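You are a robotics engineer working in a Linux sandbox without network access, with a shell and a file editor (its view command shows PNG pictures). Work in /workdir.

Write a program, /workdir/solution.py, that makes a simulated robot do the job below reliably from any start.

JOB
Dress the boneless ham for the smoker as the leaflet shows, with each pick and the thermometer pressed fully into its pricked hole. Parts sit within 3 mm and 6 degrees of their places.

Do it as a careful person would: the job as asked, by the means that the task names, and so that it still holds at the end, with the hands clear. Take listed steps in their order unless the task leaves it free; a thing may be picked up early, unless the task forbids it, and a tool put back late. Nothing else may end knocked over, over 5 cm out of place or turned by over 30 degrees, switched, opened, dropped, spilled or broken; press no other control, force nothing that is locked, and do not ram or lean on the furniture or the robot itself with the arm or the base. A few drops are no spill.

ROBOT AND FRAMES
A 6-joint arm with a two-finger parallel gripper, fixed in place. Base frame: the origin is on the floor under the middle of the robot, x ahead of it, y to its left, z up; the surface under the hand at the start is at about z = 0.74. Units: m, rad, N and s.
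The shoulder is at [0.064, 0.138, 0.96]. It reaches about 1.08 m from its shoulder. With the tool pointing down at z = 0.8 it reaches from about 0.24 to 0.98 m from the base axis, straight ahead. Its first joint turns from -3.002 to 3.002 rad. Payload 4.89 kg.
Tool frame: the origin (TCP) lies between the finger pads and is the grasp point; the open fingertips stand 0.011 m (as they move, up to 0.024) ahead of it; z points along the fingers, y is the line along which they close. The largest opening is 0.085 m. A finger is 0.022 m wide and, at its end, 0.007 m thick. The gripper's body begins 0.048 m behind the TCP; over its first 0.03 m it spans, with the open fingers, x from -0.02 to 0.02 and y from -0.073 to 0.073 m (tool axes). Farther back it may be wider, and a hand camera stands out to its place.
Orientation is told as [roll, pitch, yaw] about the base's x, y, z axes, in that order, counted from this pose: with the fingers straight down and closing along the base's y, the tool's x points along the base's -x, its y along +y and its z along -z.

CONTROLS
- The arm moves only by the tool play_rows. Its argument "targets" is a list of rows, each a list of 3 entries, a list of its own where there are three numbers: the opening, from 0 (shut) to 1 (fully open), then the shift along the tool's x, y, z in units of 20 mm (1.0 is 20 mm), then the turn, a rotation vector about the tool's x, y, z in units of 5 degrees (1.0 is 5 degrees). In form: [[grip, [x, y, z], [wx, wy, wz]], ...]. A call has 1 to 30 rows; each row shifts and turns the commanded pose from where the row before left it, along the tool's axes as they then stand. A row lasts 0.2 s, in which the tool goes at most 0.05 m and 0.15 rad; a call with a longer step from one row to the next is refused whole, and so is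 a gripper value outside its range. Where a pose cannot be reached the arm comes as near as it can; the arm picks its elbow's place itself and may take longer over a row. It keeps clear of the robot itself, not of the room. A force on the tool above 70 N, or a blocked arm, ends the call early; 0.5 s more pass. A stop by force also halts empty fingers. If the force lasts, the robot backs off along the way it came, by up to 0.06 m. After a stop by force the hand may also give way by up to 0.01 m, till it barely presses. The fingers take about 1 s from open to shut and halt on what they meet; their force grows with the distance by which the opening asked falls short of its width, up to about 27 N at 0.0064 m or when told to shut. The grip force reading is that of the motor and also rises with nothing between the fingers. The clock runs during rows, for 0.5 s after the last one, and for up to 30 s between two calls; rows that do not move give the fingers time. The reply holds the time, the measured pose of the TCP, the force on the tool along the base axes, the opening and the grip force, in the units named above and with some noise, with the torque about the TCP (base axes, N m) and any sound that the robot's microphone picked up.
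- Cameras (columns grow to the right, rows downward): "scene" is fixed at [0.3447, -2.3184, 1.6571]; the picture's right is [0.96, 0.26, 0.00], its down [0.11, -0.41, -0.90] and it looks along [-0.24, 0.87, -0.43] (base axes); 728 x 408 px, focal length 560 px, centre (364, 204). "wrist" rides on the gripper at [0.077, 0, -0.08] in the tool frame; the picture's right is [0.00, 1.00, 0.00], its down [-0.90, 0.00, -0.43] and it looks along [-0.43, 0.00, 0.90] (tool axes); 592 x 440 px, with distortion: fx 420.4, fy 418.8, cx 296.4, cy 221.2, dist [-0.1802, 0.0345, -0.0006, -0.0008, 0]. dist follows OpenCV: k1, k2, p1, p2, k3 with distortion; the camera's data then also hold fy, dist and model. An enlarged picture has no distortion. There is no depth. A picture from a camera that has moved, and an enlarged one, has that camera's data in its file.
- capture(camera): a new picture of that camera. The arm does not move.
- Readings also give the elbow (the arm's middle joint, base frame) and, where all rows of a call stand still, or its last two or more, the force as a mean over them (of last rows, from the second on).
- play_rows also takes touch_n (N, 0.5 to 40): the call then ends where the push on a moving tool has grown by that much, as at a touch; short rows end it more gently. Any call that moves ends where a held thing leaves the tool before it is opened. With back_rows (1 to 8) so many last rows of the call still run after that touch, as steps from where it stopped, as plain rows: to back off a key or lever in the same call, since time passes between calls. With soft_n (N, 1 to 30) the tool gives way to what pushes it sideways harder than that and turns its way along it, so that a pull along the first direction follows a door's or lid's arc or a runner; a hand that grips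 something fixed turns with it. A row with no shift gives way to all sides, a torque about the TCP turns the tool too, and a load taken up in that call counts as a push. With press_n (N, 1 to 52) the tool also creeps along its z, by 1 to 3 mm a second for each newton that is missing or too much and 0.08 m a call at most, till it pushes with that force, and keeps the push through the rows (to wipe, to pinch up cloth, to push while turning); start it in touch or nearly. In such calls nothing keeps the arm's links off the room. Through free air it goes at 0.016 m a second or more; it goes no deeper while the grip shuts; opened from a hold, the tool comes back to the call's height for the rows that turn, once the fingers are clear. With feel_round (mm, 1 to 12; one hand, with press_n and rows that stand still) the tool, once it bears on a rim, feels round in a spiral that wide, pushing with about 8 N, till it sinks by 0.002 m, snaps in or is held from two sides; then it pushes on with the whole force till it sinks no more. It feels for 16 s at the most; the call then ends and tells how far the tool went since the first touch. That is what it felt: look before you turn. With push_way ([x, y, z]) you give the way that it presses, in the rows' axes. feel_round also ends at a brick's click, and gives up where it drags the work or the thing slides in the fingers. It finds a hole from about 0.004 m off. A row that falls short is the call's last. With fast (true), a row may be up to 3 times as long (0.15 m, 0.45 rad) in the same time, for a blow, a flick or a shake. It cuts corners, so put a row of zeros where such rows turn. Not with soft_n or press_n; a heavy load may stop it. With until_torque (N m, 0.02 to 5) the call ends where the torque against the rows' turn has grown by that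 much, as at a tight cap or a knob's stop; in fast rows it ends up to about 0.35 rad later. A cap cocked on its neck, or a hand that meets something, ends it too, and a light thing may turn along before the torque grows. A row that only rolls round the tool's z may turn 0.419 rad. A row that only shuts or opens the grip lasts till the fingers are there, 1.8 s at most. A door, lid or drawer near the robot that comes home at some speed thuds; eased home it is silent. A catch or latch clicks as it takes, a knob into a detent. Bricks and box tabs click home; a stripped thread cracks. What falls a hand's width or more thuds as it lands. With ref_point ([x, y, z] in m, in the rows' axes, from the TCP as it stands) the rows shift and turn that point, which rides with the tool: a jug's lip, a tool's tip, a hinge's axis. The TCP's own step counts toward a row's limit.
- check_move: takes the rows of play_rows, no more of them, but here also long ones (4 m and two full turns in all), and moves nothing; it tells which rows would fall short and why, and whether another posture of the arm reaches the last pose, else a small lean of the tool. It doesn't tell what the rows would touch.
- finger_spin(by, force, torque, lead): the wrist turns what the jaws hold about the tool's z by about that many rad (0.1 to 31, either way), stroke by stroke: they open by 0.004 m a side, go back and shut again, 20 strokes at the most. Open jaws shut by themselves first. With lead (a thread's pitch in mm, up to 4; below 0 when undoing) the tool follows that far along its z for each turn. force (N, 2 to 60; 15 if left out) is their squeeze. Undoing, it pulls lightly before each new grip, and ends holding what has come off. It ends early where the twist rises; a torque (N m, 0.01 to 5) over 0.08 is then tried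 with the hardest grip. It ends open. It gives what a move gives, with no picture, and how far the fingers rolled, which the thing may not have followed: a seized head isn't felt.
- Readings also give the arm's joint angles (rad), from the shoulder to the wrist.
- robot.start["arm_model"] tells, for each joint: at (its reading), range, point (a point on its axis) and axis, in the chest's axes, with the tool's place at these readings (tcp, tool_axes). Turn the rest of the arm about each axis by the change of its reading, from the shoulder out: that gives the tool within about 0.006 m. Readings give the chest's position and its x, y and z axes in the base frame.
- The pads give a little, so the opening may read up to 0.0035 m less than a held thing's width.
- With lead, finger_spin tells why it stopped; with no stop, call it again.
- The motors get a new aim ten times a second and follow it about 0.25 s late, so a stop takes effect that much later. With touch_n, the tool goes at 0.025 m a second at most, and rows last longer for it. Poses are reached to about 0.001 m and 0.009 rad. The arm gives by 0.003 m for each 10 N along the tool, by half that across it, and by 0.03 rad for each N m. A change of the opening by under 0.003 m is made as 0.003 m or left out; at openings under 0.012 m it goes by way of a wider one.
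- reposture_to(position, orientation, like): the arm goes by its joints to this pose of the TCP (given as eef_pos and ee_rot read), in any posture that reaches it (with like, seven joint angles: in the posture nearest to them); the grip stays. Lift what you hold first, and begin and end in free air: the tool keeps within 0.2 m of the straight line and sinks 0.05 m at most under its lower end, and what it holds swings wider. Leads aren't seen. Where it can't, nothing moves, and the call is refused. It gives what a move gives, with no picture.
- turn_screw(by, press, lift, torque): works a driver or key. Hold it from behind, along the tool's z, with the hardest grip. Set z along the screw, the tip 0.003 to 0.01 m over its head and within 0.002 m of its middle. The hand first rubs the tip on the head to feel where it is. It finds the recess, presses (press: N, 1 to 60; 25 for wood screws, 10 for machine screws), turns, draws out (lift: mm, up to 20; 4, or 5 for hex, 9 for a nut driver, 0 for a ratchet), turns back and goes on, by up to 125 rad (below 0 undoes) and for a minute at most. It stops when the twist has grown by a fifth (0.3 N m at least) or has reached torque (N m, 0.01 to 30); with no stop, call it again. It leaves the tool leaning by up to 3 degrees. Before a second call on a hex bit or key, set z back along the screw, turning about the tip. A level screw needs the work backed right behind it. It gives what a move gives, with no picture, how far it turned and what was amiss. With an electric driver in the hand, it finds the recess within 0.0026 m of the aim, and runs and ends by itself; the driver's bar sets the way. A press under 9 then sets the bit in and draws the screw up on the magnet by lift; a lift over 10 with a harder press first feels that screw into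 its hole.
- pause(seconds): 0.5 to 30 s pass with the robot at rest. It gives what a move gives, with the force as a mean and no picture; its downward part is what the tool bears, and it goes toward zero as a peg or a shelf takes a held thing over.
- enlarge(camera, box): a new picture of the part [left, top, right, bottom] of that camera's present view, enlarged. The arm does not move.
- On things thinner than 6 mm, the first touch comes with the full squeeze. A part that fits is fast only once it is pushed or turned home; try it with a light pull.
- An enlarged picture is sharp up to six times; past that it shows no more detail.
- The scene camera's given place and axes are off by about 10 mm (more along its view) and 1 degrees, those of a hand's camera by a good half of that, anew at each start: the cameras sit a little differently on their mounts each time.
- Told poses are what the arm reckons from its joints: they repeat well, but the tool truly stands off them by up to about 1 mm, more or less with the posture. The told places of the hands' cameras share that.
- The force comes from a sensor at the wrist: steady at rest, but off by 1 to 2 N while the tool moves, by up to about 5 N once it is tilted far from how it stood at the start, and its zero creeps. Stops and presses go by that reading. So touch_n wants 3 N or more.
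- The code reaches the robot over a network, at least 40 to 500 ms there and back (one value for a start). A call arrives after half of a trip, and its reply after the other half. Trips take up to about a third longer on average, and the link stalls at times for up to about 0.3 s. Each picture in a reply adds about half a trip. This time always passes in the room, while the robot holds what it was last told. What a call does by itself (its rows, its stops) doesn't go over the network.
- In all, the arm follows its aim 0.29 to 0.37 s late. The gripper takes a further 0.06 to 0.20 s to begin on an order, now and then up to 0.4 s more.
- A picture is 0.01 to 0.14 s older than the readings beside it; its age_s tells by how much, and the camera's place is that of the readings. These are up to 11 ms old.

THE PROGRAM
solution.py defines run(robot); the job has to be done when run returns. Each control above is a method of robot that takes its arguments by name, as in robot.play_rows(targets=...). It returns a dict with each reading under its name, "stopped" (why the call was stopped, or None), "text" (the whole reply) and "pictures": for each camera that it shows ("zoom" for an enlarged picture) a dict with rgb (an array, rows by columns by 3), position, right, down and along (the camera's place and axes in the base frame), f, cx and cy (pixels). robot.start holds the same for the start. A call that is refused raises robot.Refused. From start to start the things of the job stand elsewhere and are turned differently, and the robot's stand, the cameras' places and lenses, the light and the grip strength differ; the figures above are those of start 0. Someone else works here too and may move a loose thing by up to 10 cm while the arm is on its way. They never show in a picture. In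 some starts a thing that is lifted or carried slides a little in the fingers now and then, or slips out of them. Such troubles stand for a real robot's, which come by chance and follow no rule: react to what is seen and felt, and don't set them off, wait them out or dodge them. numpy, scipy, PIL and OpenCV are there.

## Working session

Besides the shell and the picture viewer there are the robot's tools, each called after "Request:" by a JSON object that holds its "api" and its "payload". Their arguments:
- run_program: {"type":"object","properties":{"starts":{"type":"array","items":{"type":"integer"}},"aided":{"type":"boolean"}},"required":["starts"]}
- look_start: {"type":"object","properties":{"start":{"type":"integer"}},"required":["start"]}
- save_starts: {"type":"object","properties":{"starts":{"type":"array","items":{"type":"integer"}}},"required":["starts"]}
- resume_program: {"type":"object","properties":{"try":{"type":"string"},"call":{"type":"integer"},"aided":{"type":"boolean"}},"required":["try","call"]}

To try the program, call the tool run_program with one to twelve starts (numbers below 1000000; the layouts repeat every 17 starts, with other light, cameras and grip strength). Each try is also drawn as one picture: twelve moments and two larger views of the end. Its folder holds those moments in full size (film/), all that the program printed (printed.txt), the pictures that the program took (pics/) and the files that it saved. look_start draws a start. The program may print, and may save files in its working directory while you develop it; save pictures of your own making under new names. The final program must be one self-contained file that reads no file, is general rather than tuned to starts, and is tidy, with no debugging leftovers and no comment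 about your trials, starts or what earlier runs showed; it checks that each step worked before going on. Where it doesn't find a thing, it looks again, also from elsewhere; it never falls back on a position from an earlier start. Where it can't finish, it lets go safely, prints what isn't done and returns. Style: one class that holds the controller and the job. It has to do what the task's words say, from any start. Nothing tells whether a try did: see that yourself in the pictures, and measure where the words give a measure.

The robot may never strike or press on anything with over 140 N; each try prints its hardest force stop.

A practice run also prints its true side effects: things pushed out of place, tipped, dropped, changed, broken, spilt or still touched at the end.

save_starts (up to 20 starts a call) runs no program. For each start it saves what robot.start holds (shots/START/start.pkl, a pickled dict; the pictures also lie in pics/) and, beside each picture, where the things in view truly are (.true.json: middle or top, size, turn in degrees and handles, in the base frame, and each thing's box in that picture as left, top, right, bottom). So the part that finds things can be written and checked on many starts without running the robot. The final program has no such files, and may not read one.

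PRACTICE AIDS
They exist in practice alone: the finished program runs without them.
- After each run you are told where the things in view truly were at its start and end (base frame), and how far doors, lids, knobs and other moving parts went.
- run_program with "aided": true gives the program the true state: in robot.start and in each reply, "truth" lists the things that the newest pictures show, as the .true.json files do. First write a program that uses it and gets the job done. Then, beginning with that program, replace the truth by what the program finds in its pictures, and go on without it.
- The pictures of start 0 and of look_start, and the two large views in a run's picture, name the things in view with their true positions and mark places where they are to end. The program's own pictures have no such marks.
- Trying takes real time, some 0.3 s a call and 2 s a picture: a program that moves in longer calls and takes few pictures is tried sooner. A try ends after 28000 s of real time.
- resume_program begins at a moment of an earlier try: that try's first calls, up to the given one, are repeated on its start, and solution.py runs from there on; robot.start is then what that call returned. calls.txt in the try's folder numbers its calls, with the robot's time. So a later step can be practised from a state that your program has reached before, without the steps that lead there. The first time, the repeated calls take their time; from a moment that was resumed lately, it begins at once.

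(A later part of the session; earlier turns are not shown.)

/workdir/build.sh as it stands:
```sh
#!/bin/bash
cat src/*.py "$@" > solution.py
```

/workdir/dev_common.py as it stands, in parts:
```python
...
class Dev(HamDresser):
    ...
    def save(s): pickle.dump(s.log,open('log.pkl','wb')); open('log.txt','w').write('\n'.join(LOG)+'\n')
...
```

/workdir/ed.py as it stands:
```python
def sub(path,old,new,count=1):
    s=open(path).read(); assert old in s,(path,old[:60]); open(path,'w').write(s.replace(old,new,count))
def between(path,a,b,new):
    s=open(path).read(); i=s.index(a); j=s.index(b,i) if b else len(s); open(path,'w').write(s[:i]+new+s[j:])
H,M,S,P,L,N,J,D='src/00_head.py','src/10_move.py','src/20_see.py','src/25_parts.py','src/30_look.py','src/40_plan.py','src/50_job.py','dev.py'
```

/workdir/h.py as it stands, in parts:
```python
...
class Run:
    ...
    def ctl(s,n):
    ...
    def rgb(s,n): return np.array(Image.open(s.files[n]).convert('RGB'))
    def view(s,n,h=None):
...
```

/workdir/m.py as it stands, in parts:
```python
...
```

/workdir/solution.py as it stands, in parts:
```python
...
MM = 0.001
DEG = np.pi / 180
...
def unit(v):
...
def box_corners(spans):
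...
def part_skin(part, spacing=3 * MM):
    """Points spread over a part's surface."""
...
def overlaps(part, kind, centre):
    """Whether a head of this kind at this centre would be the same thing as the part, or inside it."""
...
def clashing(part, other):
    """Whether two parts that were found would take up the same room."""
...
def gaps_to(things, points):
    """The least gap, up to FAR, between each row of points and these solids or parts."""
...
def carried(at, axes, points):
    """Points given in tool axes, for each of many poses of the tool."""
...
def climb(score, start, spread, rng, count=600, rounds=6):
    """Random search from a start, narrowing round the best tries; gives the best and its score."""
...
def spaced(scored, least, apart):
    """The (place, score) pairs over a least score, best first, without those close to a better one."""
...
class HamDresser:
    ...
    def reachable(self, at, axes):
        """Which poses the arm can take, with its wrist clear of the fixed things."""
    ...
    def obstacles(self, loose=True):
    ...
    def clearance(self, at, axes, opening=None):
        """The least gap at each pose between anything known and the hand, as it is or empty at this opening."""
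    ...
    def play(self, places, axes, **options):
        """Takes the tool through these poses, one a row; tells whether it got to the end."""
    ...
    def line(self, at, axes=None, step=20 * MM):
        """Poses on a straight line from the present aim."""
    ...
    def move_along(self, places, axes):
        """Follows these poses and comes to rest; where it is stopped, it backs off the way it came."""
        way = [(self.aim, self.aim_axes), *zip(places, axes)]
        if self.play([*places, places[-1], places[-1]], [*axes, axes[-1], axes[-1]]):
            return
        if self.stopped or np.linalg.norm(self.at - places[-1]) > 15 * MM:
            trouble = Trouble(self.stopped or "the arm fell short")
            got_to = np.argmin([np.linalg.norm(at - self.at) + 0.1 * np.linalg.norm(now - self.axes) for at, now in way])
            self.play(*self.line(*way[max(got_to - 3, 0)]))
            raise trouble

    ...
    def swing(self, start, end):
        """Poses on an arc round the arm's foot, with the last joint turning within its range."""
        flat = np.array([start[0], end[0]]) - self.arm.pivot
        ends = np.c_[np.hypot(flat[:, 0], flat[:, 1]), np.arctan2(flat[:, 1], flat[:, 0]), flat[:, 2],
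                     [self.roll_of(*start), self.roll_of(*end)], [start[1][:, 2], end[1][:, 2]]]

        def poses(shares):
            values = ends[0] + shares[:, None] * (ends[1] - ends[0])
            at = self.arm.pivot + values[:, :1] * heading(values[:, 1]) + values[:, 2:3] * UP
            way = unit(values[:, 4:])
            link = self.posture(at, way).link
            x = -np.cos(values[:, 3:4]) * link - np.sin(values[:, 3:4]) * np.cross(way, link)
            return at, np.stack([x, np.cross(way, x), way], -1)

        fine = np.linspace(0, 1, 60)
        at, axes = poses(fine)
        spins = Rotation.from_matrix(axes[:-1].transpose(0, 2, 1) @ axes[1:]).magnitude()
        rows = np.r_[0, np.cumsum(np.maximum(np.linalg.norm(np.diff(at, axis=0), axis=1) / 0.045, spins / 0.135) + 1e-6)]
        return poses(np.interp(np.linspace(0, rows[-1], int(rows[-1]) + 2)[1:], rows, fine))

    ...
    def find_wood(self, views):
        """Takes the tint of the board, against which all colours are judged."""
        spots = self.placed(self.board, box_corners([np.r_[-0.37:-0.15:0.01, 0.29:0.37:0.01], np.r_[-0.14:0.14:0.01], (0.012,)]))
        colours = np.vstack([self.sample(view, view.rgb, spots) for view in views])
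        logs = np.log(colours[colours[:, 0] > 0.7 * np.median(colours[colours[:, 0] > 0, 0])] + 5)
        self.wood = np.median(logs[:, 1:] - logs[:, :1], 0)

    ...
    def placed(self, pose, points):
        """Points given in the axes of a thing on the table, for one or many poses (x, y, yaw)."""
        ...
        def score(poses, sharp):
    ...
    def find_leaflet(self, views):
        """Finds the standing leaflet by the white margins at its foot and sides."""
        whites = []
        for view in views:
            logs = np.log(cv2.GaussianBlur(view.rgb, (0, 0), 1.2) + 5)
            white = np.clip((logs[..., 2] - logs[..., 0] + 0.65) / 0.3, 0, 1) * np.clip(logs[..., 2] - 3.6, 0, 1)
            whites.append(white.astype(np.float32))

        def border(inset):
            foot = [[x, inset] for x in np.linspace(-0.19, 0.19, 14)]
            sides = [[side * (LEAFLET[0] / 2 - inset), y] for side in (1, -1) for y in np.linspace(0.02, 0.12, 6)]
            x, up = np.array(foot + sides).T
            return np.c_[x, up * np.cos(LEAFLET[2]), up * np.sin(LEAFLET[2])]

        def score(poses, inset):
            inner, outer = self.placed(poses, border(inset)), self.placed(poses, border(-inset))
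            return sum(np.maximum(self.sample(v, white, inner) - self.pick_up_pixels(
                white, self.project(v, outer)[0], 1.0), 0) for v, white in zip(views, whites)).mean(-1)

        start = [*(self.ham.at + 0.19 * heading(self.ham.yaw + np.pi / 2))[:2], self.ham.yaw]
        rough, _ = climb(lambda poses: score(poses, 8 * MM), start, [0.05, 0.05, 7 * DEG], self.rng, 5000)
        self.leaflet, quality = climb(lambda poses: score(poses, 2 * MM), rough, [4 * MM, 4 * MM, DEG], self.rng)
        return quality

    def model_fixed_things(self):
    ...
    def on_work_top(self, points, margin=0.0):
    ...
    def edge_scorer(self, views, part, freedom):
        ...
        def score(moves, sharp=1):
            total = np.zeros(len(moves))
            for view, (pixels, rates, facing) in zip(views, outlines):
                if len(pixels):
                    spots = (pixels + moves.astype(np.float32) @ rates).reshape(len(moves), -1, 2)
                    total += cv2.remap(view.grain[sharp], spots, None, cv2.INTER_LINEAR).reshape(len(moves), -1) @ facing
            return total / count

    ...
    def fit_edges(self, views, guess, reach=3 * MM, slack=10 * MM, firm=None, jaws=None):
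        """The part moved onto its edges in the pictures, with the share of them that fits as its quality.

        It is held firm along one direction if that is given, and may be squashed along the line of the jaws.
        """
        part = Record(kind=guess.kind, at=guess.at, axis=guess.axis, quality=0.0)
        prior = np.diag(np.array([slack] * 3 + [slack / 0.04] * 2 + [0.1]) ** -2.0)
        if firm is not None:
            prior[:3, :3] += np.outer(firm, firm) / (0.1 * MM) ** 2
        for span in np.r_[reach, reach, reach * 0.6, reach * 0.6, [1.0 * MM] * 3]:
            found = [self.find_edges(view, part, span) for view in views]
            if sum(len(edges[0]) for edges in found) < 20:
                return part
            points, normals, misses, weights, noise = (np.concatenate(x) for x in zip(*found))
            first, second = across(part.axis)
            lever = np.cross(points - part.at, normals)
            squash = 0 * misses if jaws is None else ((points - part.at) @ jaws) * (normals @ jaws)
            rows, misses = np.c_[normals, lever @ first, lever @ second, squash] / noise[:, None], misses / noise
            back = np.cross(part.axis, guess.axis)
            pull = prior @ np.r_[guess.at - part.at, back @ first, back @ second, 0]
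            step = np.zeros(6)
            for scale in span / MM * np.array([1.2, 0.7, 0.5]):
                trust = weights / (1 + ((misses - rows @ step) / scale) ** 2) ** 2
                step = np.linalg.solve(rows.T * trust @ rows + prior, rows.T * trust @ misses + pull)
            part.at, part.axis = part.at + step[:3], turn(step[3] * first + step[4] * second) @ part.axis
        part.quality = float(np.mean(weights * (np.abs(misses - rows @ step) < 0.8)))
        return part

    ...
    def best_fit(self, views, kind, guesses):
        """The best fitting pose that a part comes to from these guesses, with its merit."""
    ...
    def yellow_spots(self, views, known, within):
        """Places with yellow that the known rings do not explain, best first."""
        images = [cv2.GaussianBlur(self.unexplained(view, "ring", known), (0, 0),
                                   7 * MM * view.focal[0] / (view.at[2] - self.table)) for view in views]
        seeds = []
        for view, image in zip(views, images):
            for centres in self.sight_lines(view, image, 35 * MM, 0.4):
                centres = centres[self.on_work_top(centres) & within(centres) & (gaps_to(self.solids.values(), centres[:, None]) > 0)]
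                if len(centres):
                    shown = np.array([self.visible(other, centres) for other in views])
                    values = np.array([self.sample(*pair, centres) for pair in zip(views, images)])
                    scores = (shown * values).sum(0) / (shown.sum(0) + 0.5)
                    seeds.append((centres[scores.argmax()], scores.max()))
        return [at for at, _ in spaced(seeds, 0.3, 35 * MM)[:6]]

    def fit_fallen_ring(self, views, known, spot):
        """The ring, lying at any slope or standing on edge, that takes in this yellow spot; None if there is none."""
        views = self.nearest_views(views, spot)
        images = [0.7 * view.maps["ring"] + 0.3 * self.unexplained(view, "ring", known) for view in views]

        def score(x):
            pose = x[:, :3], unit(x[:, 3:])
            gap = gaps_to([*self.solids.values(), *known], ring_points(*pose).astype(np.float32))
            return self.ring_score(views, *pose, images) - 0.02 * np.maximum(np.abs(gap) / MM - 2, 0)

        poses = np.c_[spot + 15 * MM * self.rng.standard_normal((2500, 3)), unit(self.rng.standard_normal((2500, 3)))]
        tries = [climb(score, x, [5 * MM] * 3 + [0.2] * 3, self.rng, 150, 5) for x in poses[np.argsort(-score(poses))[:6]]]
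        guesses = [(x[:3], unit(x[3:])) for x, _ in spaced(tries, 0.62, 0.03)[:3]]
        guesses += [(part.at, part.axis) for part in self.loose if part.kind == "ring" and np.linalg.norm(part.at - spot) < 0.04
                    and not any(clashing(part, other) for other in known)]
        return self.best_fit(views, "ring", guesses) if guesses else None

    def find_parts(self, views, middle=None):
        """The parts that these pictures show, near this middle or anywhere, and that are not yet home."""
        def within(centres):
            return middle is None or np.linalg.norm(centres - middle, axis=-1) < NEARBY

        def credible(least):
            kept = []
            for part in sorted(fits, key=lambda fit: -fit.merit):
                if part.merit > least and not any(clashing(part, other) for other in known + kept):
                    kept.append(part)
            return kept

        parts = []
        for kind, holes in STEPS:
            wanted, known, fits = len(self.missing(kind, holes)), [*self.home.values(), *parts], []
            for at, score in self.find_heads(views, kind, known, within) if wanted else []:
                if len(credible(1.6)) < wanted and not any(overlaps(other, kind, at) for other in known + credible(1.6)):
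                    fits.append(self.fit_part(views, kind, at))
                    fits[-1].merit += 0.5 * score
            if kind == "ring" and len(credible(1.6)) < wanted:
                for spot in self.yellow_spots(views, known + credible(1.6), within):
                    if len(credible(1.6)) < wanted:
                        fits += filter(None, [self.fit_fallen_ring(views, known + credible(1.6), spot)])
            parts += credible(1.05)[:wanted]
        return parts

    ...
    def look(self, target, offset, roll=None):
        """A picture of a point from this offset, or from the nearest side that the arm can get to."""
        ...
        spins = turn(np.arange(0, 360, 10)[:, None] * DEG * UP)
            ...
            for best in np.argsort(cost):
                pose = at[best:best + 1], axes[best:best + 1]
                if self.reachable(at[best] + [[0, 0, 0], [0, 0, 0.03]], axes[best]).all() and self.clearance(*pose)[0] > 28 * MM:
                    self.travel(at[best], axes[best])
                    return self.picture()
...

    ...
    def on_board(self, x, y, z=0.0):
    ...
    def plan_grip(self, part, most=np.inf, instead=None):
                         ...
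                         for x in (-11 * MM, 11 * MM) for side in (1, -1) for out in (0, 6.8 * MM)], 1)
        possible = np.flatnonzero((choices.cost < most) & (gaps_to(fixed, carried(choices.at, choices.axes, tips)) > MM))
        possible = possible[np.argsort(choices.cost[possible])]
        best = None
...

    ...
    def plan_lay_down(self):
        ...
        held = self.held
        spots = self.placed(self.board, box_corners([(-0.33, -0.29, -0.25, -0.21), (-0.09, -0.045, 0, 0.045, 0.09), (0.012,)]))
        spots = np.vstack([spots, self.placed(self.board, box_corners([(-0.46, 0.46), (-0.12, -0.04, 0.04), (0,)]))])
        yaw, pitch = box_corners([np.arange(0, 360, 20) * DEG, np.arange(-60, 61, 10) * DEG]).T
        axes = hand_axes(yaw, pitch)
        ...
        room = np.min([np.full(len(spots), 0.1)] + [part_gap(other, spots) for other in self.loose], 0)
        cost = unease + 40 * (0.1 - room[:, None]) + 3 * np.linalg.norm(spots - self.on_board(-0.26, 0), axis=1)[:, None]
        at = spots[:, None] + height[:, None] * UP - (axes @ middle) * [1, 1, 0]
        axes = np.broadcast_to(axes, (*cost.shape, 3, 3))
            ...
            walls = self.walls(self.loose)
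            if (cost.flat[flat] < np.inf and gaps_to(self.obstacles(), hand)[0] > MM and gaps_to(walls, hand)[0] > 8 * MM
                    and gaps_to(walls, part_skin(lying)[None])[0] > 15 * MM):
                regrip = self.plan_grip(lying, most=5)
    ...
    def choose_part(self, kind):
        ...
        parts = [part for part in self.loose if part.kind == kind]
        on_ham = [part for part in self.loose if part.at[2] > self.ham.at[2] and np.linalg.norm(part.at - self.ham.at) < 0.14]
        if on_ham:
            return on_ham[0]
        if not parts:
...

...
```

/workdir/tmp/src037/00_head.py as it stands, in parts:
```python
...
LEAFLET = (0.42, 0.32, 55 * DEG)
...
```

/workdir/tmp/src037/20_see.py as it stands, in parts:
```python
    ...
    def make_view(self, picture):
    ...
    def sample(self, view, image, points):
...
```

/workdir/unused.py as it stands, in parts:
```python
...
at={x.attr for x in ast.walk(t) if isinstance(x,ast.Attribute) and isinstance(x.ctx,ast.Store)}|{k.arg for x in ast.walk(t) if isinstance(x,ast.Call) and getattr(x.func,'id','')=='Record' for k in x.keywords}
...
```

```bash
cd /workdir; export OMP_NUM_THREADS=1; cat > e1.py <<'E'
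from ed import *
sub(M,'''            got_to = np.argmin([np.linalg.norm(at - self.at) + 0.1 * np.linalg.norm(now - self.axes) for at, now in way])
            self.play(*self.line(*way[max(got_to - 3, 0)]))''','''            apart = [np.linalg.norm(at - self.at) + 0.1 * np.linalg.norm(now - self.axes) for at, now in way]
            self.play(*self.line(*way[max(np.argmin(apart) - 3, 0)]))''')
sub(M,'''        rows = np.r_[0, np.cumsum(np.maximum(np.linalg.norm(np.diff(at, axis=0), axis=1) / 0.045, spins / 0.135) + 1e-6)]
''','''        shifts = np.linalg.norm(np.diff(at, axis=0), axis=1)
        rows = np.r_[0, np.cumsum(np.maximum(shifts / 0.045, spins / 0.135) + 1e-6)]
''')
sub(S,'''        spots = self.placed(self.board, box_corners([np.r_[-0.37:-0.15:0.01, 0.29:0.37:0.01], np.r_[-0.14:0.14:0.01], (0.012,)]))
''','''        bare = box_corners([np.r_[-0.37:-0.15:0.01, 0.29:0.37:0.01], np.r_[-0.14:0.14:0.01], (0.012,)])
        spots = self.placed(self.board, bare)
''')
sub(S,'''        self.leaflet, quality = climb(lambda poses: score(poses, 2 * MM), rough, [4 * MM, 4 * MM, DEG], self.rng)
        return quality
''','''        self.leaflet, _ = climb(lambda poses: score(poses, 2 * MM), rough, [4 * MM, 4 * MM, DEG], self.rng)
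''')
sub(P,'''                    total += cv2.remap(view.grain[sharp], spots, None, cv2.INTER_LINEAR).reshape(len(moves), -1) @ facing
''','''                    grain = cv2.remap(view.grain[sharp], spots, None, cv2.INTER_LINEAR)
                    total += grain.reshape(len(moves), -1) @ facing
''')
sub(P,'''                centres = centres[self.on_work_top(centres) & within(centres) & (gaps_to(self.solids.values(), centres[:, None]) > 0)]
''','''                in_the_open = gaps_to(self.solids.values(), centres[:, None]) > 0
                centres = centres[in_the_open & self.on_work_top(centres) & within(centres)]
''')
between(P,'''        poses = np.c_[spot + 15 * MM''','''        return self.best_fit(views, "ring", guesses) if''','''        poses = np.c_[spot + 15 * MM * self.rng.standard_normal((2500, 3)), unit(self.rng.standard_normal((2500, 3)))]
        tries = [climb(score, x, [5 * MM] * 3 + [0.2] * 3, self.rng, 150, 5)
                 for x in poses[np.argsort(-score(poses))[:6]]]
        guesses = [(x[:3], unit(x[3:])) for x, _ in spaced(tries, 0.62, 0.03)[:3]]
        guesses += [(part.at, part.axis) for part in self.loose
                    if part.kind == "ring" and np.linalg.norm(part.at - spot) < 0.04
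                    and not any(clashing(part, other) for other in known)]
''')
sub(P,'''                if len(credible(1.6)) < wanted and not any(overlaps(other, kind, at) for other in known + credible(1.6)):
''','''                sure = credible(1.6)
                if len(sure) < wanted and not any(overlaps(other, kind, at) for other in known + sure):
''')
sub(P,'''"""The part moved onto its edges in the pictures, with the share of them that fits as its quality.''','''"""The part moved onto its edges in the pictures.''')
sub(P,''', axis=guess.axis, quality=0.0)''',''', axis=guess.axis)''')
sub(P,'''        part.quality = float(np.mean(weights * (np.abs(misses - rows @ step) < 0.8)))
''','')
sub(L,'''                pose = at[best:best + 1], axes[best:best + 1]
                if self.reachable(at[best] + [[0, 0, 0], [0, 0, 0.03]], axes[best]).all() and self.clearance(*pose)[0] > 28 * MM:
''','''                if (self.reachable(at[best] + [[0, 0, 0], [0, 0, 0.03]], axes[best]).all()
                        and self.clearance(at[[best]], axes[[best]])[0] > 28 * MM):
''')
sub(N,'''        possible = np.flatnonzero((choices.cost < most) & (gaps_to(fixed, carried(choices.at, choices.axes, tips)) > MM))
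''','''        tips_free = gaps_to(fixed, carried(choices.at, choices.axes, tips)) > MM
        possible = np.flatnonzero((choices.cost < most) & tips_free)
''')
between(N,'''        spots = self.placed(self.board, box_corners([(-0.33''','''        yaw, pitch = box_corners''','''        free_end = box_corners([(-0.33, -0.29, -0.25, -0.21), (-0.09, -0.045, 0, 0.045, 0.09), (0.012,)])
        beside = box_corners([(-0.46, 0.46), (-0.12, -0.04, 0.04), (0,)])
        spots = self.placed(self.board, np.vstack([free_end, beside]))
''')
sub(N,'''        cost = unease + 40 * (0.1 - room[:, None]) + 3 * np.linalg.norm(spots - self.on_board(-0.26, 0), axis=1)[:, None]
''','''        cost = unease + (40 * (0.1 - room) + 3 * np.linalg.norm(spots - self.on_board(-0.26, 0), axis=1))[:, None]
''')
sub(N,'''            if (cost.flat[flat] < np.inf and gaps_to(self.obstacles(), hand)[0] > MM and gaps_to(walls, hand)[0] > 8 * MM
                    and gaps_to(walls, part_skin(lying)[None])[0] > 15 * MM):''','''            if (cost.flat[flat] < np.inf and gaps_to(self.obstacles(), hand)[0] > MM
                    and gaps_to(walls, hand)[0] > 8 * MM and gaps_to(walls, part_skin(lying)[None])[0] > 15 * MM):''')
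sub(J,'''        on_ham = [part for part in self.loose if part.at[2] > self.ham.at[2] and np.linalg.norm(part.at - self.ham.at) < 0.14]
''','''        on_ham = [part for part in self.loose
                  if part.at[2] > self.ham.at[2] and np.linalg.norm(part.at - self.ham.at) < 0.14]
''')
E
python e1.py; ./build.sh; python unused.py; awk 'length>120' solution.py; cat mock.py | head -30; (timeout 560 python mock.py 5 > tmp/m5.txt 2>&1 &  timeout 560 python mock.py 6 > tmp/m6.txt 2>&1; wait); tail -4 tmp/m5.txt tmp/m6.txt | cut -c1-200
```

```text
unused run
unused __init__
{None}
"""python mock.py SEED [kinds] : crude offline world to catch logic errors"""
import sys,os,pickle,builtins,time
os.system('cd /workdir; cat src/*.py dev.py > tmp/mk%d.py'%os.getpid()); sys.path.insert(0,'tmp'); X=__import__('mk%d'%os.getpid()); os.remove('tmp/mk%d.py'%os.getpid())
globals().update({k:v for k,v in vars(X).items() if k not in('print','__name__')})
COL={'ring':[(215,195,60)],'cherry':[(190,15,20),(225,195,130),(225,195,130)],'kumquat':[(235,140,20),(225,195,130),(225,195,130)],'thermometer':[(190,190,190),(150,150,150),(200,200,200)]}
def rest(g,p):
    """drop a part to a resting pose, crudely"""
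    fixed=list(g.solids.values())
    def drop(q):
        S=part_skin(q); zs=np.arange(0.16,-0.12,-0.0005); gaps=gaps_to(fixed,(S+zs[:,None,None]*UP).astype(np.float32)); return zs[np.argmax(gaps<0)]+0.0005
    best=None
    for dip in ([90,80,70] if p.kind=='ring' else range(-30,40,3)):
        q=Record(kind=p.kind,at=p.at.copy(),axis=heading(bearing(p.axis),dip*DEG)); q.at[2]=0.8; q.at=q.at+UP*drop(q)
        z=(q.at+q.axis*{'ring':0,'cherry':-.003,'kumquat':-.003,'thermometer':.015}[p.kind])[2]
        if best is None or z<best[0]-1e-4: best=(z,q)
    p.at,p.axis=best[1].at,best[1].axis
class Mock:
    class Refused(Exception): pass
    def __init__(s,seed):
        s.rng=rng=np.random.default_rng(seed); st=pickle.load(open(f'shots/{seed%17}/start.pkl','rb')); s.start=st; s.cam=st['pictures']['wrist']
        s.g=g=HamDresser(Record(start=st)); g.table=0.74; c=np.array([rng.uniform(.39,.54),0]); c[1]=.85-c[0]+rng.uniform(-.07,.08); yaw=-45*DEG
        g.ham=Record(at=np.r_[c,.842],yaw=yaw); g.holes=g.ham.at+HAM_HOLES@turn(UP*yaw).T; g.board=np.r_[c-0.007,yaw]; g.leaflet=np.r_[g.on_board(rng.uniform(-.08,.06),0.2)[:2],yaw+rng.uniform(-.14,.14)]; g.model_fixed_things()
        s.at,s.axes,s.w,s.asked,s.t=g.at,g.axes,0.085,0.085,0; s.parts=[]; s.held=None; s.mount=rng.normal(size=6)*0.005; s.F=np.zeros(3); s.text=''
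        for kind,hs in STEPS:
            for _ in hs:
                while True:
                    u,v=(rng.uniform(-.4,-.19),rng.uniform(-.15,.15)) if kind=='ring' else (rng.uniform(.12,.45),rng.uniform(-.21,.18))
                    p=Record(kind=kind,at=g.on_board(u,v),axis=heading(rng.uniform(0,7)),seated=False); rest(g,p)
                    if gaps_to([g.solids['ham'],g.solids['leaflet']]+s.parts,part_skin(p)[None])[0]>0.002 and p.at[2]<(0.775 if kind!='thermometer' else 0.82) and abs(p.axis[2])<(1.1 if kind=='ring' else .45): break
                s.parts.append(p)tail: option used in invalid context -- 4
```

```bash
cd /workdir; export OMP_NUM_THREADS=1; cat > t40.py <<'E'
from h import *
import glob
out=[]
for d in sorted(glob.glob('runs/035_start*'))[:10]:
    r=Run(d[5:]); h=r.ctl(40); acc=np.zeros((200,260,3)); w=np.zeros((200,260,1))
    x,up=np.meshgrid(np.linspace(-.21,.21,260),np.linspace(.32,0,200))
    P=h.placed(h.leaflet,np.c_[x.ravel(),up.ravel()*np.cos(LEAFLET[2]),up.ravel()*np.sin(LEAFLET[2])])
    for n in list(r.pics)[:40]:
        e=r.pics[n]; h.at,h.axes,h.opening=e['p'],e['R'],e['w']; v=h.make_view(dict(e['pic'],rgb=r.rgb(n)))
        im=h.sample(v,v.rgb,P).reshape(200,260,3); ok=((im.sum(2,keepdims=True)>60)&(w==0)); acc+=im*ok; w+=ok
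    out.append(acc.astype(np.uint8))
Image.fromarray(np.vstack([np.hstack(out[:5]),np.hstack(out[5:])])).save('tmp/a.png')
E
python t40.py
```

```text
(no output)
```

View /workdir/tmp/a.png

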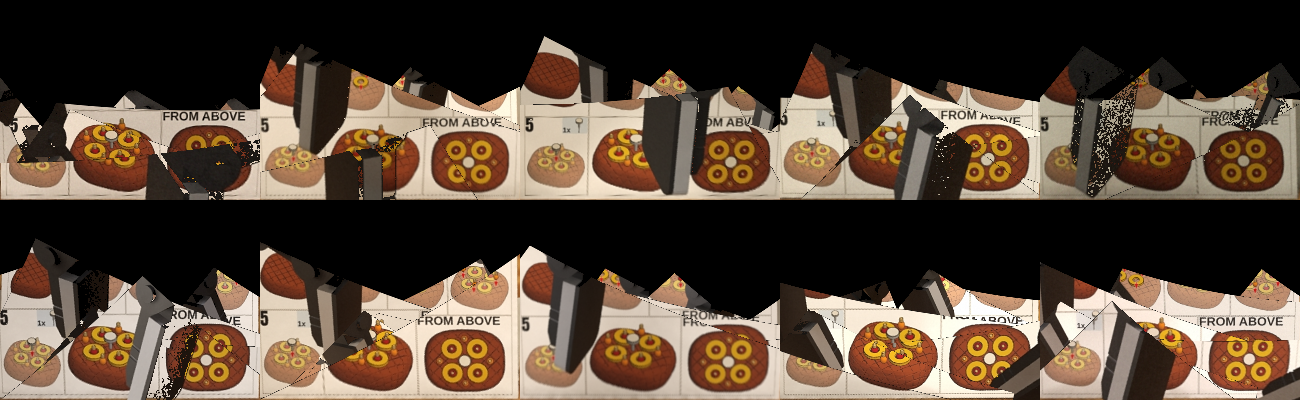

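```bash
cd /workdir; for f in tmp/m5.txt tmp/m6.txt; do echo $f; grep -n "Trying\|Not done\|dressed\|Traceback\|Error" $f | head; tail -n 3 $f | cut -c1-200; done; ./build.sh; tail -n 4 solution.py; cp solution.py tmp/final038.py
```

```text
tmp/m5.txt
2:  398 The ham is dressed.
5
  398 The ham is dressed.
  400 end t=893 real 132 cpu 189 mem 369
tmp/m6.txt
2:  395 The ham is dressed.
6
  395 The ham is dressed.
  397 end t=891 real 150 cpu 199 mem 375


def run(robot):
    HamDresser(robot).dress()
```

Request:
{"api": "run_program", "payload": {"starts": [34,35,36,37,38,39,40,41,42,43], "aided": false}}

```text
start 34: the program ran to its end; ended at 1406 s after 542 calls; force stops 0; side effects: none; picture: runs/038_start34/film.png
truly, at the start (base frame, m): pineapple ring middle [0.358, 0.617, 0.758], turned 41.0 degrees; pineapple ring middle [0.292, 0.712, 0.758], turned -76.0 degrees; pineapple ring middle [0.216, 0.457, 0.758], turned 38.0 degrees; pineapple ring middle [0.129, 0.563, 0.758], turned -64.0 degrees; cherry pick middle [0.623, 0.045, 0.753], turned 93.0 degrees; cherry pick middle [0.557, 0.285, 0.764], turned -53.0 degrees; cherry pick middle [0.578, 0.093, 0.764], turned -2.0 degrees; cherry pick middle [0.726, 0.263, 0.764], turned -12.0 degrees; kumquat pick middle [0.41, 0.138, 0.75], turned 97.0 degrees; kumquat pick middle [0.523, 0.06, 0.752], turned -48.0 degrees; kumquat pick middle [0.452, 0.18, 0.762], turned 125.0 degrees; kumquat pick middle [0.618, 0.348, 0.764], turned 115.0 degrees; meat thermometer middle [0.678, 0.118, 0.758], turned 179.0 degrees; boneless ham middle [0.429, 0.394, 0.797], turned -45.0 degrees; carving board middle [0.422, 0.387, 0.773], turned -45.0 degrees
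truly, at the end (base frame, m): pineapple ring middle [0.43, 0.335, 0.848], turned 20.0 degrees; pineapple ring middle [0.429, 0.454, 0.848], turned -130.0 degrees; pineapple ring middle [0.371, 0.393, 0.848], turned -6.0 degrees; pineapple ring middle [0.488, 0.393, 0.848], turned -103.0 degrees; cherry pick middle [0.429, 0.335, 0.842], turned 101.0 degrees; cherry pick middle [0.371, 0.394, 0.842], turned 134.0 degrees; cherry pick middle [0.429, 0.453, 0.842], turned 136.0 degrees; cherry pick middle [0.488, 0.394, 0.842], turned 106.0 degrees; kumquat pick middle [0.376, 0.34, 0.846], turned 171.0 degrees; kumquat pick middle [0.483, 0.448, 0.846], turned 157.0 degrees; kumquat pick middle [0.371, 0.453, 0.846], turned -162.0 degrees; kumquat pick middle [0.488, 0.335, 0.846], turned -83.0 degrees; meat thermometer middle [0.429, 0.394, 0.845], turned -161.0 degrees; boneless ham middle [0.429, 0.394, 0.797], turned -45.0 degrees; carving board middle [0.422, 0.387, 0.773], turned -45.0 degrees; ham garnish leaflet middle [0.604, 0.619, 0.873], turned -50.0 degrees
Trying again: stopped in row 9: the held thing left the tool; the commanded pose is now the measured one.
Trying again: stopped in row 6: the held thing left the tool; the commanded pose is now the measured one.
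The ham is dressed.

start 35: the program ran to its end; ended at 1161 s after 506 calls; force stops 0; side effects: none; picture: runs/038_start35/film.png
truly, at the start (base frame, m): pineapple ring middle [0.414, 0.619, 0.756], turned 66.0 degrees; pineapple ring middle [0.329, 0.531, 0.758], turned 140.0 degrees; pineapple ring middle [0.226, 0.583, 0.758], turned -82.0 degrees; pineapple ring middle [0.184, 0.468, 0.758], turned 103.0 degrees; cherry pick middle [0.5, 0.046, 0.752], turned -144.0 degrees; cherry pick middle [0.506, 0.117, 0.764], turned 35.0 degrees; cherry pick middle [0.652, 0.199, 0.792], turned -45.0 degrees; cherry pick middle [0.733, 0.275, 0.764], turned -120.0 degrees; kumquat pick middle [0.656, 0.058, 0.762], turned 111.0 degrees; kumquat pick middle [0.593, 0.004, 0.762], turned -177.0 degrees; kumquat pick middle [0.714, 0.028, 0.764], turned -179.0 degrees; kumquat pick middle [0.769, 0.122, 0.764], turned -61.0 degrees; meat thermometer middle [0.834, 0.006, 0.751], turned -82.0 degrees; boneless ham middle [0.5, 0.323, 0.797], turned -45.0 degrees; carving board middle [0.493, 0.316, 0.773], turned -45.0 degrees; ham garnish leaflet middle [0.724, 0.52, 0.873], turned -53.0 degrees
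truly, at the end (base frame, m): pineapple ring middle [0.501, 0.264, 0.848], turned 28.0 degrees; pineapple ring middle [0.501, 0.381, 0.848], turned 109.0 degrees; pineapple ring middle [0.559, 0.323, 0.848], turned -119.0 degrees; pineapple ring middle [0.441, 0.324, 0.848], turned 74.0 degrees; cherry pick middle [0.5, 0.264, 0.842], turned -14.0 degrees; cherry pick middle [0.5, 0.382, 0.842], turned 117.0 degrees; cherry pick middle [0.559, 0.323, 0.842], turned -20.0 degrees; cherry pick middle [0.441, 0.323, 0.842], turned 113.0 degrees; kumquat pick middle [0.446, 0.269, 0.846], turned 160.0 degrees; kumquat pick middle [0.554, 0.377, 0.846], turned 180.0 degrees; kumquat pick middle [0.441, 0.382, 0.846], turned -180.0 degrees; kumquat pick middle [0.559, 0.264, 0.846], turned 154.0 degrees; meat thermometer middle [0.242, 0.586, 0.805], turned 65.0 degrees; boneless ham middle [0.5, 0.323, 0.797], turned -45.0 degrees; carving board middle [0.493, 0.316, 0.773], turned -45.0 degrees
Trying again: stopped in row 7: the held thing left the tool; the commanded pose is now the measured one.
Trying again: no loose thermometer is to be seen.
Trying again: no loose thermometer is to be seen.
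Trying again: no loose thermometer is to be seen.
Trying again: no loose thermometer is to be seen.
Trying again: no loose thermometer is to be seen.
Trying again: no loose thermometer is to be seen.
Trying again: no loose thermometer is to be seen.
Not done (too many tries have failed). Still to be placed: 1 x thermometer.

start 36: the program ran to its end; ended at 959 s after 407 calls; force stops 0; side effects: none; picture: runs/038_start36/film.png
truly, at the start (base frame, m): pineapple ring middle [0.249, 0.574, 0.758], turned -45.0 degrees; pineapple ring middle [0.202, 0.665, 0.758], turned -9.0 degrees; pineapple ring middle [0.153, 0.467, 0.758], turned 11.0 degrees; pineapple ring middle [0.041, 0.591, 0.758], turned 9.0 degrees; cherry pick middle [0.544, 0.092, 0.764], turned -142.0 degrees; cherry pick middle [0.437, 0.123, 0.764], turned -155.0 degrees; cherry pick middle [0.383, 0.144, 0.764], turned 103.0 degrees; cherry pick middle [0.614, 0.333, 0.764], turned -59.0 degrees; kumquat pick middle [0.596, 0.044, 0.751], turned 54.0 degrees; kumquat pick middle [0.652, 0.116, 0.751], turned -128.0 degrees; kumquat pick middle [0.516, 0.049, 0.762], turned 39.0 degrees; kumquat pick middle [0.662, 0.238, 0.762], turned -123.0 degrees; meat thermometer middle [0.554, 0.251, 0.799], turned -32.0 degrees; boneless ham middle [0.359, 0.394, 0.797], turned -45.0 degrees; carving board middle [0.351, 0.387, 0.773], turned -45.0 degrees; ham garnish leaflet middle [0.531, 0.627, 0.873], turned -41.0 degrees
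truly, at the end (base frame, m): pineapple ring middle [0.359, 0.452, 0.848], turned -98.0 degrees; pineapple ring middle [0.3, 0.394, 0.848], turned -61.0 degrees; pineapple ring middle [0.359, 0.335, 0.848], turned -19.0 degrees; pineapple ring middle [0.418, 0.393, 0.848], turned -34.0 degrees; cherry pick middle [0.359, 0.453, 0.842], turned 145.0 degrees; cherry pick middle [0.3, 0.394, 0.842], turned -158.0 degrees; cherry pick middle [0.417, 0.394, 0.842], turned -114.0 degrees; cherry pick middle [0.359, 0.335, 0.842], turned 145.0 degrees; kumquat pick middle [0.417, 0.335, 0.846], turned 174.0 degrees; kumquat pick middle [0.305, 0.34, 0.846], turned -179.0 degrees; kumquat pick middle [0.412, 0.448, 0.846], turned -167.0 degrees; kumquat pick middle [0.3, 0.453, 0.846], turned -170.0 degrees; meat thermometer middle [0.359, 0.393, 0.845], turned -49.0 degrees; boneless ham middle [0.359, 0.394, 0.797], turned -45.0 degrees; carving board middle [0.351, 0.387, 0.773], turned -45.0 degrees; ham garnish leaflet middle [0.531, 0.627, 0.873], turned -41.0 degrees
The ham is dressed.

start 37: the program ran to its end; ended at 1283 s after 459 calls; force stops 0; side effects: none; picture: runs/038_start37/film.png
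truly, at the start (base frame, m): pineapple ring middle [0.368, 0.798, 0.758], turned -139.0 degrees; pineapple ring middle [0.396, 0.405, 0.756], turned -23.0 degrees; cherry pick middle [0.677, 0.318, 0.764], turned 132.0 degrees; cherry pick middle [0.523, 0.235, 0.752], turned -5.0 degrees; cherry pick middle [0.717, 0.173, 0.764], turned -33.0 degrees; cherry pick middle [0.804, 0.343, 0.764], turned -58.0 degrees; kumquat pick middle [0.481, 0.243, 0.752], turned -80.0 degrees; kumquat pick middle [0.705, 0.229, 0.764], turned 109.0 degrees; kumquat pick middle [0.838, 0.232, 0.751], turned -130.0 degrees; kumquat pick middle [0.792, 0.437, 0.764], turned -16.0 degrees; meat thermometer middle [0.661, 0.207, 0.763], turned 28.0 degrees
truly, at the end (base frame, m): pineapple ring middle [0.477, 0.5, 0.848], turned 64.0 degrees; pineapple ring middle [0.536, 0.441, 0.848], turned -164.0 degrees; pineapple ring middle [0.535, 0.558, 0.848], turned -148.0 degrees; pineapple ring middle [0.595, 0.5, 0.848], turned -1.0 degrees; cherry pick middle [0.535, 0.441, 0.842], turned 23.0 degrees; cherry pick middle [0.535, 0.559, 0.842], turned 154.0 degrees; cherry pick middle [0.594, 0.5, 0.842], turned 141.0 degrees; cherry pick middle [0.477, 0.5, 0.842], turned 165.0 degrees; kumquat pick middle [0.477, 0.559, 0.846], turned -45.0 degrees; kumquat pick middle [0.589, 0.554, 0.846], turned -175.0 degrees; kumquat pick middle [0.482, 0.446, 0.846], turned 120.0 degrees; kumquat pick middle [0.594, 0.441, 0.846], turned -179.0 degrees; meat thermometer middle [0.535, 0.5, 0.845], turned 108.0 degrees; boneless ham middle [0.535, 0.5, 0.797], turned -45.0 degrees; carving board middle [0.528, 0.493, 0.773], turned -45.0 degrees; ham garnish leaflet middle [0.692, 0.757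, 0.873], turned -45.0 degrees
Trying again: the ring has moved.
The ham is dressed.

start 38: the program ran to its end; ended at 953 s after 408 calls; force stops 0; side effects: none; picture: runs/038_start38/film.png
truly, at the start (base frame, m): pineapple ring middle [0.32, 0.641, 0.758], turned -106.0 degrees; pineapple ring middle [0.213, 0.706, 0.758], turned -157.0 degrees; pineapple ring middle [0.179, 0.521, 0.758], turned 160.0 degrees; pineapple ring middle [0.113, 0.659, 0.758], turned -60.0 degrees; cherry pick middle [0.501, 0.109, 0.764], turned -160.0 degrees; cherry pick middle [0.432, 0.193, 0.764], turned 5.0 degrees; cherry pick middle [0.546, 0.305, 0.792], turned -45.0 degrees; cherry pick middle [0.66, 0.268, 0.764], turned -25.0 degrees; kumquat pick middle [0.598, 0.229, 0.762], turned -42.0 degrees; kumquat pick middle [0.592, 0.127, 0.764], turned -27.0 degrees; kumquat pick middle [0.409, 0.157, 0.752], turned -123.0 degrees; kumquat pick middle [0.702, 0.372, 0.752], turned 33.0 degrees; meat thermometer middle [0.659, 0.132, 0.758], turned -168.0 degrees
truly, at the end (base frame, m): pineapple ring middle [0.394, 0.487, 0.848], turned -92.0 degrees; pineapple ring middle [0.454, 0.43, 0.848], turned 173.0 degrees; pineapple ring middle [0.336, 0.429, 0.848], turned 114.0 degrees; pineapple ring middle [0.394, 0.37, 0.848], turned -106.0 degrees; cherry pick middle [0.394, 0.488, 0.842], turned 136.0 degrees; cherry pick middle [0.394, 0.371, 0.842], turned 126.0 degrees; cherry pick middle [0.453, 0.429, 0.842], turned -21.0 degrees; cherry pick middle [0.335, 0.429, 0.842], turned 167.0 degrees; kumquat pick middle [0.34, 0.376, 0.846], turned 158.0 degrees; kumquat pick middle [0.453, 0.371, 0.846], turned -179.0 degrees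; kumquat pick middle [0.335, 0.488, 0.846], turned -128.0 degrees; kumquat pick middle [0.448, 0.483, 0.846], turned 14.0 degrees; meat thermometer middle [0.394, 0.429, 0.845], turned -124.0 degrees; boneless ham middle [0.394, 0.429, 0.797], turned -45.0 degrees; carving board middle [0.387, 0.422, 0.773], turned -45.0 degrees; ham garnish leaflet middle [0.591, 0.636, 0.873], turned -41.0 degrees
truly, parts that move: brown carton left bottom flap turns from 90 (shut) to 0 (open) degrees: 0 at the start, 0 to 0 on the way, 0 at the end; brown carton front bottom flap turns from 90 (shut) to 0 (open) degrees: 0 at the start, 0 to 0 on the way, 0 at the end; brown carton back bottom flap turns from 90 (shut) to 0 (open) degrees: 0 at the start, 0 to 0 on the way, 0 at the end
The ham is dressed.

start 39: the program ran to its end; ended at 1101 s after 441 calls; force stops 0; side effects: none; picture: runs/038_start39/film.png
truly, at the start (base frame, m): pineapple ring middle [0.154, 0.804, 0.757], turned 175.0 degrees; pineapple ring middle [0.173, 0.554, 0.758], turned -147.0 degrees; pineapple ring middle [0.125, 0.646, 0.758], turned -121.0 degrees; cherry pick middle [0.461, 0.291, 0.792], turned -45.0 degrees; cherry pick middle [0.455, 0.169, 0.752], turned 99.0 degrees; cherry pick middle [0.568, 0.206, 0.764], turned -64.0 degrees; cherry pick middle [0.669, 0.326, 0.764], turned -61.0 degrees; kumquat pick middle [0.534, 0.149, 0.762], turned 14.0 degrees; kumquat pick middle [0.351, 0.254, 0.752], turned 66.0 degrees; kumquat pick middle [0.67, 0.191, 0.75], turned -119.0 degrees; kumquat pick middle [0.62, 0.435, 0.762], turned 29.0 degrees; meat thermometer middle [0.474, 0.246, 0.758], turned 51.0 degrees; boneless ham middle [0.394, 0.5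, 0.797], turned -45.0 degrees; carving board middle [0.387, 0.493, 0.773], turned -45.0 degrees; ham garnish leaflet middle [0.624, 0.652, 0.873], turned -45.0 degrees
truly, at the end (base frame, m): pineapple ring middle [0.453, 0.5, 0.848], turned -67.0 degrees; pineapple ring middle [0.335, 0.5, 0.848], turned 143.0 degrees; pineapple ring middle [0.393, 0.442, 0.848], turned -169.0 degrees; pineapple ring middle [0.394, 0.559, 0.848], turned -120.0 degrees; cherry pick middle [0.453, 0.5, 0.842], turned -19.0 degrees; cherry pick middle [0.335, 0.5, 0.842], turned 116.0 degrees; cherry pick middle [0.394, 0.559, 0.842], turned 167.0 degrees; cherry pick middle [0.394, 0.441, 0.842], turned -134.0 degrees; kumquat pick middle [0.448, 0.554, 0.846], turned -167.0 degrees; kumquat pick middle [0.335, 0.559, 0.846], turned 73.0 degrees; kumquat pick middle [0.453, 0.441, 0.846], turned 150.0 degrees; kumquat pick middle [0.34, 0.446, 0.846], turned -173.0 degrees; meat thermometer middle [0.394, 0.5, 0.845], turned -138.0 degrees; boneless ham middle [0.394, 0.5, 0.797], turned -45.0 degrees; carving board middle [0.387, 0.493, 0.773], turned -45.0 degrees; ham garnish leaflet middle [0.624, 0.652, 0.873], turned -45.0 degrees
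truly, parts that move: brown carton left bottom flap turns from 90 (shut) to 0 (open) degrees: 0 at the start, 0 to 0 on the way, 0 at the end; brown carton front bottom flap turns from 90 (shut) to 0 (open) degrees: 0 at the start, 0 to 0 on the way, 0 at the end; brown carton back bottom flap turns from 90 (shut) to 0 (open) degrees: 0 at the start, 0 to 0 on the way, 0 at the end; brown carton left wall turns from 90 (shut) to 0 (open) degrees: 2 at the start, 2 to 2 on the way, 2 at the end; brown carton back wall turns from 90 (shut) to 0 (open) degrees: 178 at the start, 178 to 178 on the way, 178 at the end
Trying again: the thermometer can't be made out in the hand.
The ham is dressed.

start 40: the program ran to its end; ended at 1162 s after 450 calls; force stops 0; side effects: none; picture: runs/038_start40/film.png
truly, at the start (base frame, m): pineapple ring middle [0.326, 0.572, 0.758], turned -37.0 degrees; pineapple ring middle [0.243, 0.473, 0.758], turned -51.0 degrees; pineapple ring middle [0.086, 0.523, 0.758], turned 83.0 degrees; pineapple ring middle [0.273, 0.687, 0.756], turned 171.0 degrees; kumquat pick middle [0.701, 0.062, 0.75], turned -146.0 degrees; kumquat pick middle [0.71, 0.122, 0.752], turned -19.0 degrees; meat thermometer middle [0.548, 0.146, 0.805], turned 103.0 degrees; boneless ham middle [0.394, 0.358, 0.797], turned -45.0 degrees; ham garnish leaflet middle [0.636, 0.522, 0.873], turned -43.0 degrees; carving board middle [0.387, 0.351, 0.773], turned -45.0 degrees
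truly, at the end (base frame, m): pineapple ring middle [0.394, 0.417, 0.848], turned -81.0 degrees; pineapple ring middle [0.452, 0.358, 0.848], turned -73.0 degrees; pineapple ring middle [0.335, 0.359, 0.848], turned 24.0 degrees; pineapple ring middle [0.396, 0.301, 0.848], turned 138.0 degrees; cherry pick middle [0.453, 0.359, 0.842], turned -118.0 degrees; cherry pick middle [0.394, 0.417, 0.842], turned -132.0 degrees; cherry pick middle [0.394, 0.3, 0.842], turned 116.0 degrees; cherry pick middle [0.335, 0.359, 0.842], turned -137.0 degrees; kumquat pick middle [0.453, 0.3, 0.846], turned -89.0 degrees; kumquat pick middle [0.448, 0.412, 0.846], turned -99.0 degrees; kumquat pick middle [0.335, 0.417, 0.846], turned -83.0 degrees; kumquat pick middle [0.34, 0.305, 0.846], turned 23.0 degrees; meat thermometer middle [0.394, 0.359, 0.845], turned 133.0 degrees; boneless ham middle [0.394, 0.359, 0.797], turned -45.0 degrees; carving board middle [0.387, 0.351, 0.773], turned -45.0 degrees; ham garnish leaflet middle [0.637, 0.523, 0.873], turned -43.0 degrees
truly, parts that move: brown carton left bottom flap turns from 90 (shut) to 0 (open) degrees: 0 at the start, 0 to 0 on the way, 0 at the end; brown carton back bottom flap turns from 90 (shut) to 0 (open) degrees: 0 at the start, 0 to 0 on the way, 0 at the end
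Trying again: the cherry slipped out of the fingers.
The ham is dressed.

start 41: the program ran to its end; ended at 974 s after 419 calls; force stops 0; side effects: none; picture: runs/038_start41/film.png
truly, at the start (base frame, m): pineapple ring middle [0.25, 0.485, 0.757], turned -60.0 degrees; pineapple ring middle [0.344, 0.528, 0.758], turned -45.0 degrees; pineapple ring middle [0.333, 0.672, 0.758], turned 78.0 degrees; cherry pick middle [0.704, 0.163, 0.764], turned -177.0 degrees; cherry pick middle [0.721, 0.079, 0.764], turned 155.0 degrees; cherry pick middle [0.597, 0.172, 0.764], turned 47.0 degrees; cherry pick middle [0.789, 0.237, 0.764], turned -87.0 degrees; kumquat pick middle [0.522, 0.212, 0.76], turned -19.0 degrees; kumquat pick middle [0.643, 0.225, 0.762], turned -40.0 degrees; kumquat pick middle [0.627, 0.07, 0.752], turned -156.0 degrees; kumquat pick middle [0.781, 0.366, 0.764], turned -146.0 degrees; meat thermometer middle [0.815, 0.168, 0.758], turned 84.0 degrees; boneless ham middle [0.535, 0.429, 0.797], turned -45.0 degrees; carving board middle [0.528, 0.422, 0.773], turned -45.0 degrees
truly, at the end (base frame, m): pineapple ring middle [0.535, 0.487, 0.848], turned -12.0 degrees; pineapple ring middle [0.476, 0.429, 0.848], turned -57.0 degrees; pineapple ring middle [0.595, 0.43, 0.848], turned -68.0 degrees; pineapple ring middle [0.535, 0.371, 0.848], turned 47.0 degrees; cherry pick middle [0.535, 0.371, 0.842], turned 93.0 degrees; cherry pick middle [0.594, 0.429, 0.842], turned 136.0 degrees; cherry pick middle [0.535, 0.488, 0.842], turned 121.0 degrees; cherry pick middle [0.477, 0.429, 0.842], turned -174.0 degrees; kumquat pick middle [0.477, 0.488, 0.846], turned 135.0 degrees; kumquat pick middle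 [0.482, 0.376, 0.846], turned 158.0 degrees; kumquat pick middle [0.594, 0.371, 0.846], turned -56.0 degrees; kumquat pick middle [0.589, 0.483, 0.846], turned 95.0 degrees; meat thermometer middle [0.535, 0.429, 0.845], turned 138.0 degrees; boneless ham middle [0.535, 0.429, 0.797], turned -45.0 degrees; carving board middle [0.528, 0.422, 0.773], turned -45.0 degrees; ham garnish leaflet middle [0.694, 0.681, 0.873], turned -41.0 degrees
truly, parts that move: brown carton back bottom flap turns from 90 (shut) to 0 (open) degrees: 0 at the start, 0 to 0 on the way, 0 at the end; brown carton front bottom flap turns from 90 (shut) to 0 (open) degrees: 0 at the start, 0 to 0 on the way, 0 at the end; brown carton left bottom flap turns from 90 (shut) to 0 (open) degrees: 0 at the start, 0 to 0 on the way, 0 at the end; brown carton left wall turns from 90 (shut) to 0 (open) degrees: 2 at the start, 2 to 2 on the way, 2 at the end; brown carton back wall turns from 90 (shut) to 0 (open) degrees: 178 at the start, 178 to 178 on the way, 178 at the end
The ham is dressed.

start 42: the program ran to its end; ended at 975 s after 354 calls; force stops 0; side effects: none; picture: runs/038_start42/film.png
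truly, at the start (base frame, m): pineapple ring middle [0.284, 0.61, 0.758], turned -45.0 degrees; pineapple ring middle [0.218, 0.707, 0.758], turned -33.0 degrees; pineapple ring middle [0.159, 0.482, 0.758], turned -64.0 degrees; pineapple ring middle [0.077, 0.627, 0.758], turned -81.0 degrees; cherry pick middle [0.39, 0.166, 0.752], turned 68.0 degrees; kumquat pick middle [0.549, 0.132, 0.764], turned 41.0 degrees; kumquat pick middle [0.476, 0.065, 0.752], turned -111.0 degrees; kumquat pick middle [0.636, 0.351, 0.762], turned -144.0 degrees; meat thermometer middle [0.66, 0.122, 0.757], turned 9.0 degrees
truly, at the end (base frame, m): pineapple ring middle [0.394, 0.37, 0.848], turned -68.0 degrees; pineapple ring middle [0.394, 0.487, 0.848], turned -85.0 degrees; pineapple ring middle [0.336, 0.429, 0.848], turned -100.0 degrees; pineapple ring middle [0.453, 0.43, 0.848], turned -126.0 degrees; kumquat pick middle [0.549, 0.132, 0.764], turned 41.0 degrees; kumquat pick middle [0.476, 0.065, 0.752], turned -111.0 degrees; meat thermometer middle [0.66, 0.122, 0.757], turned 9.0 degrees; boneless ham middle [0.394, 0.429, 0.797], turned -45.0 degrees; carving board middle [0.387, 0.422, 0.773], turned -45.0 degrees; ham garnish leaflet middle [0.57, 0.648, 0.873], turned -43.0 degrees
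truly, parts that move: brown carton front bottom flap turns from 90 (shut) to 0 (open) degrees: 0 at the start, 0 to 0 on the way, 0 at the end
Trying again: the cherry slipped out of the fingers.
Trying again: stopped in row 4: the held thing left the tool; the commanded pose is now the measured one.
Trying again: the cherry slipped out of the fingers.
Trying again: the cherry slipped out of the fingers.
Trying again: the cherry slipped out of the fingers.
Trying again: stopped in row 4: the held thing left the tool; the commanded pose is now the measured one.
Trying again: the jaws missed the cherry.
Trying again: stopped in row 3: the held thing left the tool; the commanded pose is now the measured one.
Not done (too many tries have failed). Still to be placed: 4 x cherry, 4 x kumquat, 1 x thermometer.
The hand could not withdraw: the cherry slipped out of the fingers.

start 43: the program ran to its end; ended at 1375 s after 507 calls; force stops 0; side effects: none; picture: runs/038_start43/film.png
truly, at the start (base frame, m): pineapple ring middle [0.39, 0.503, 0.758], turned -45.0 degrees; pineapple ring middle [0.41, 0.188, 0.758], turned 142.0 degrees; pineapple ring middle [0.327, 0.603, 0.758], turned 2.0 degrees; cherry pick middle [0.501, 0.129, 0.764], turned 12.0 degrees; cherry pick middle [0.572, 0.033, 0.764], turned 159.0 degrees; cherry pick middle [0.656, -0.01, 0.764], turned -160.0 degrees; cherry pick middle [0.795, 0.228, 0.753], turned 135.0 degrees; kumquat pick middle [0.698, 0.021, 0.762], turned -52.0 degrees; kumquat pick middle [0.461, 0.11, 0.753], turned -116.0 degrees; kumquat pick middle [0.585, 0.091, 0.762], turned -50.0 degrees; kumquat pick middle [0.747, 0.25, 0.764], turned -146.0 degrees; meat thermometer middle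 [0.799, -0.017, 0.751], turned -52.0 degrees
truly, at the end (base frame, m): pineapple ring middle [0.5, 0.381, 0.848], turned -75.0 degrees; pineapple ring middle [0.441, 0.322, 0.848], turned 128.0 degrees; pineapple ring middle [0.559, 0.322, 0.848], turned 158.0 degrees; pineapple ring middle [0.5, 0.263, 0.848], turned -35.0 degrees; cherry pick middle [0.5, 0.382, 0.842], turned 118.0 degrees; cherry pick middle [0.559, 0.323, 0.842], turned 83.0 degrees; cherry pick middle [0.441, 0.323, 0.842], turned 112.0 degrees; cherry pick middle [0.5, 0.264, 0.842], turned 156.0 degrees; kumquat pick middle [0.554, 0.377, 0.846], turned -158.0 degrees; kumquat pick middle [0.446, 0.269, 0.846], turned -129.0 degrees; kumquat pick middle [0.441, 0.382, 0.846], turned 171.0 degrees; kumquat pick middle [0.559, 0.264, 0.846], turned -108.0 degrees; meat thermometer middle [0.5, 0.323, 0.845], turned 55.0 degrees; boneless ham middle [0.5, 0.323, 0.797], turned -45.0 degrees; carving board middle [0.493, 0.316, 0.773], turned -45.0 degrees; ham garnish leaflet middle [0.693, 0.539, 0.873], turned -48.0 degrees
Trying again: the cherry did not find its hole.
The ham is dressed.
```

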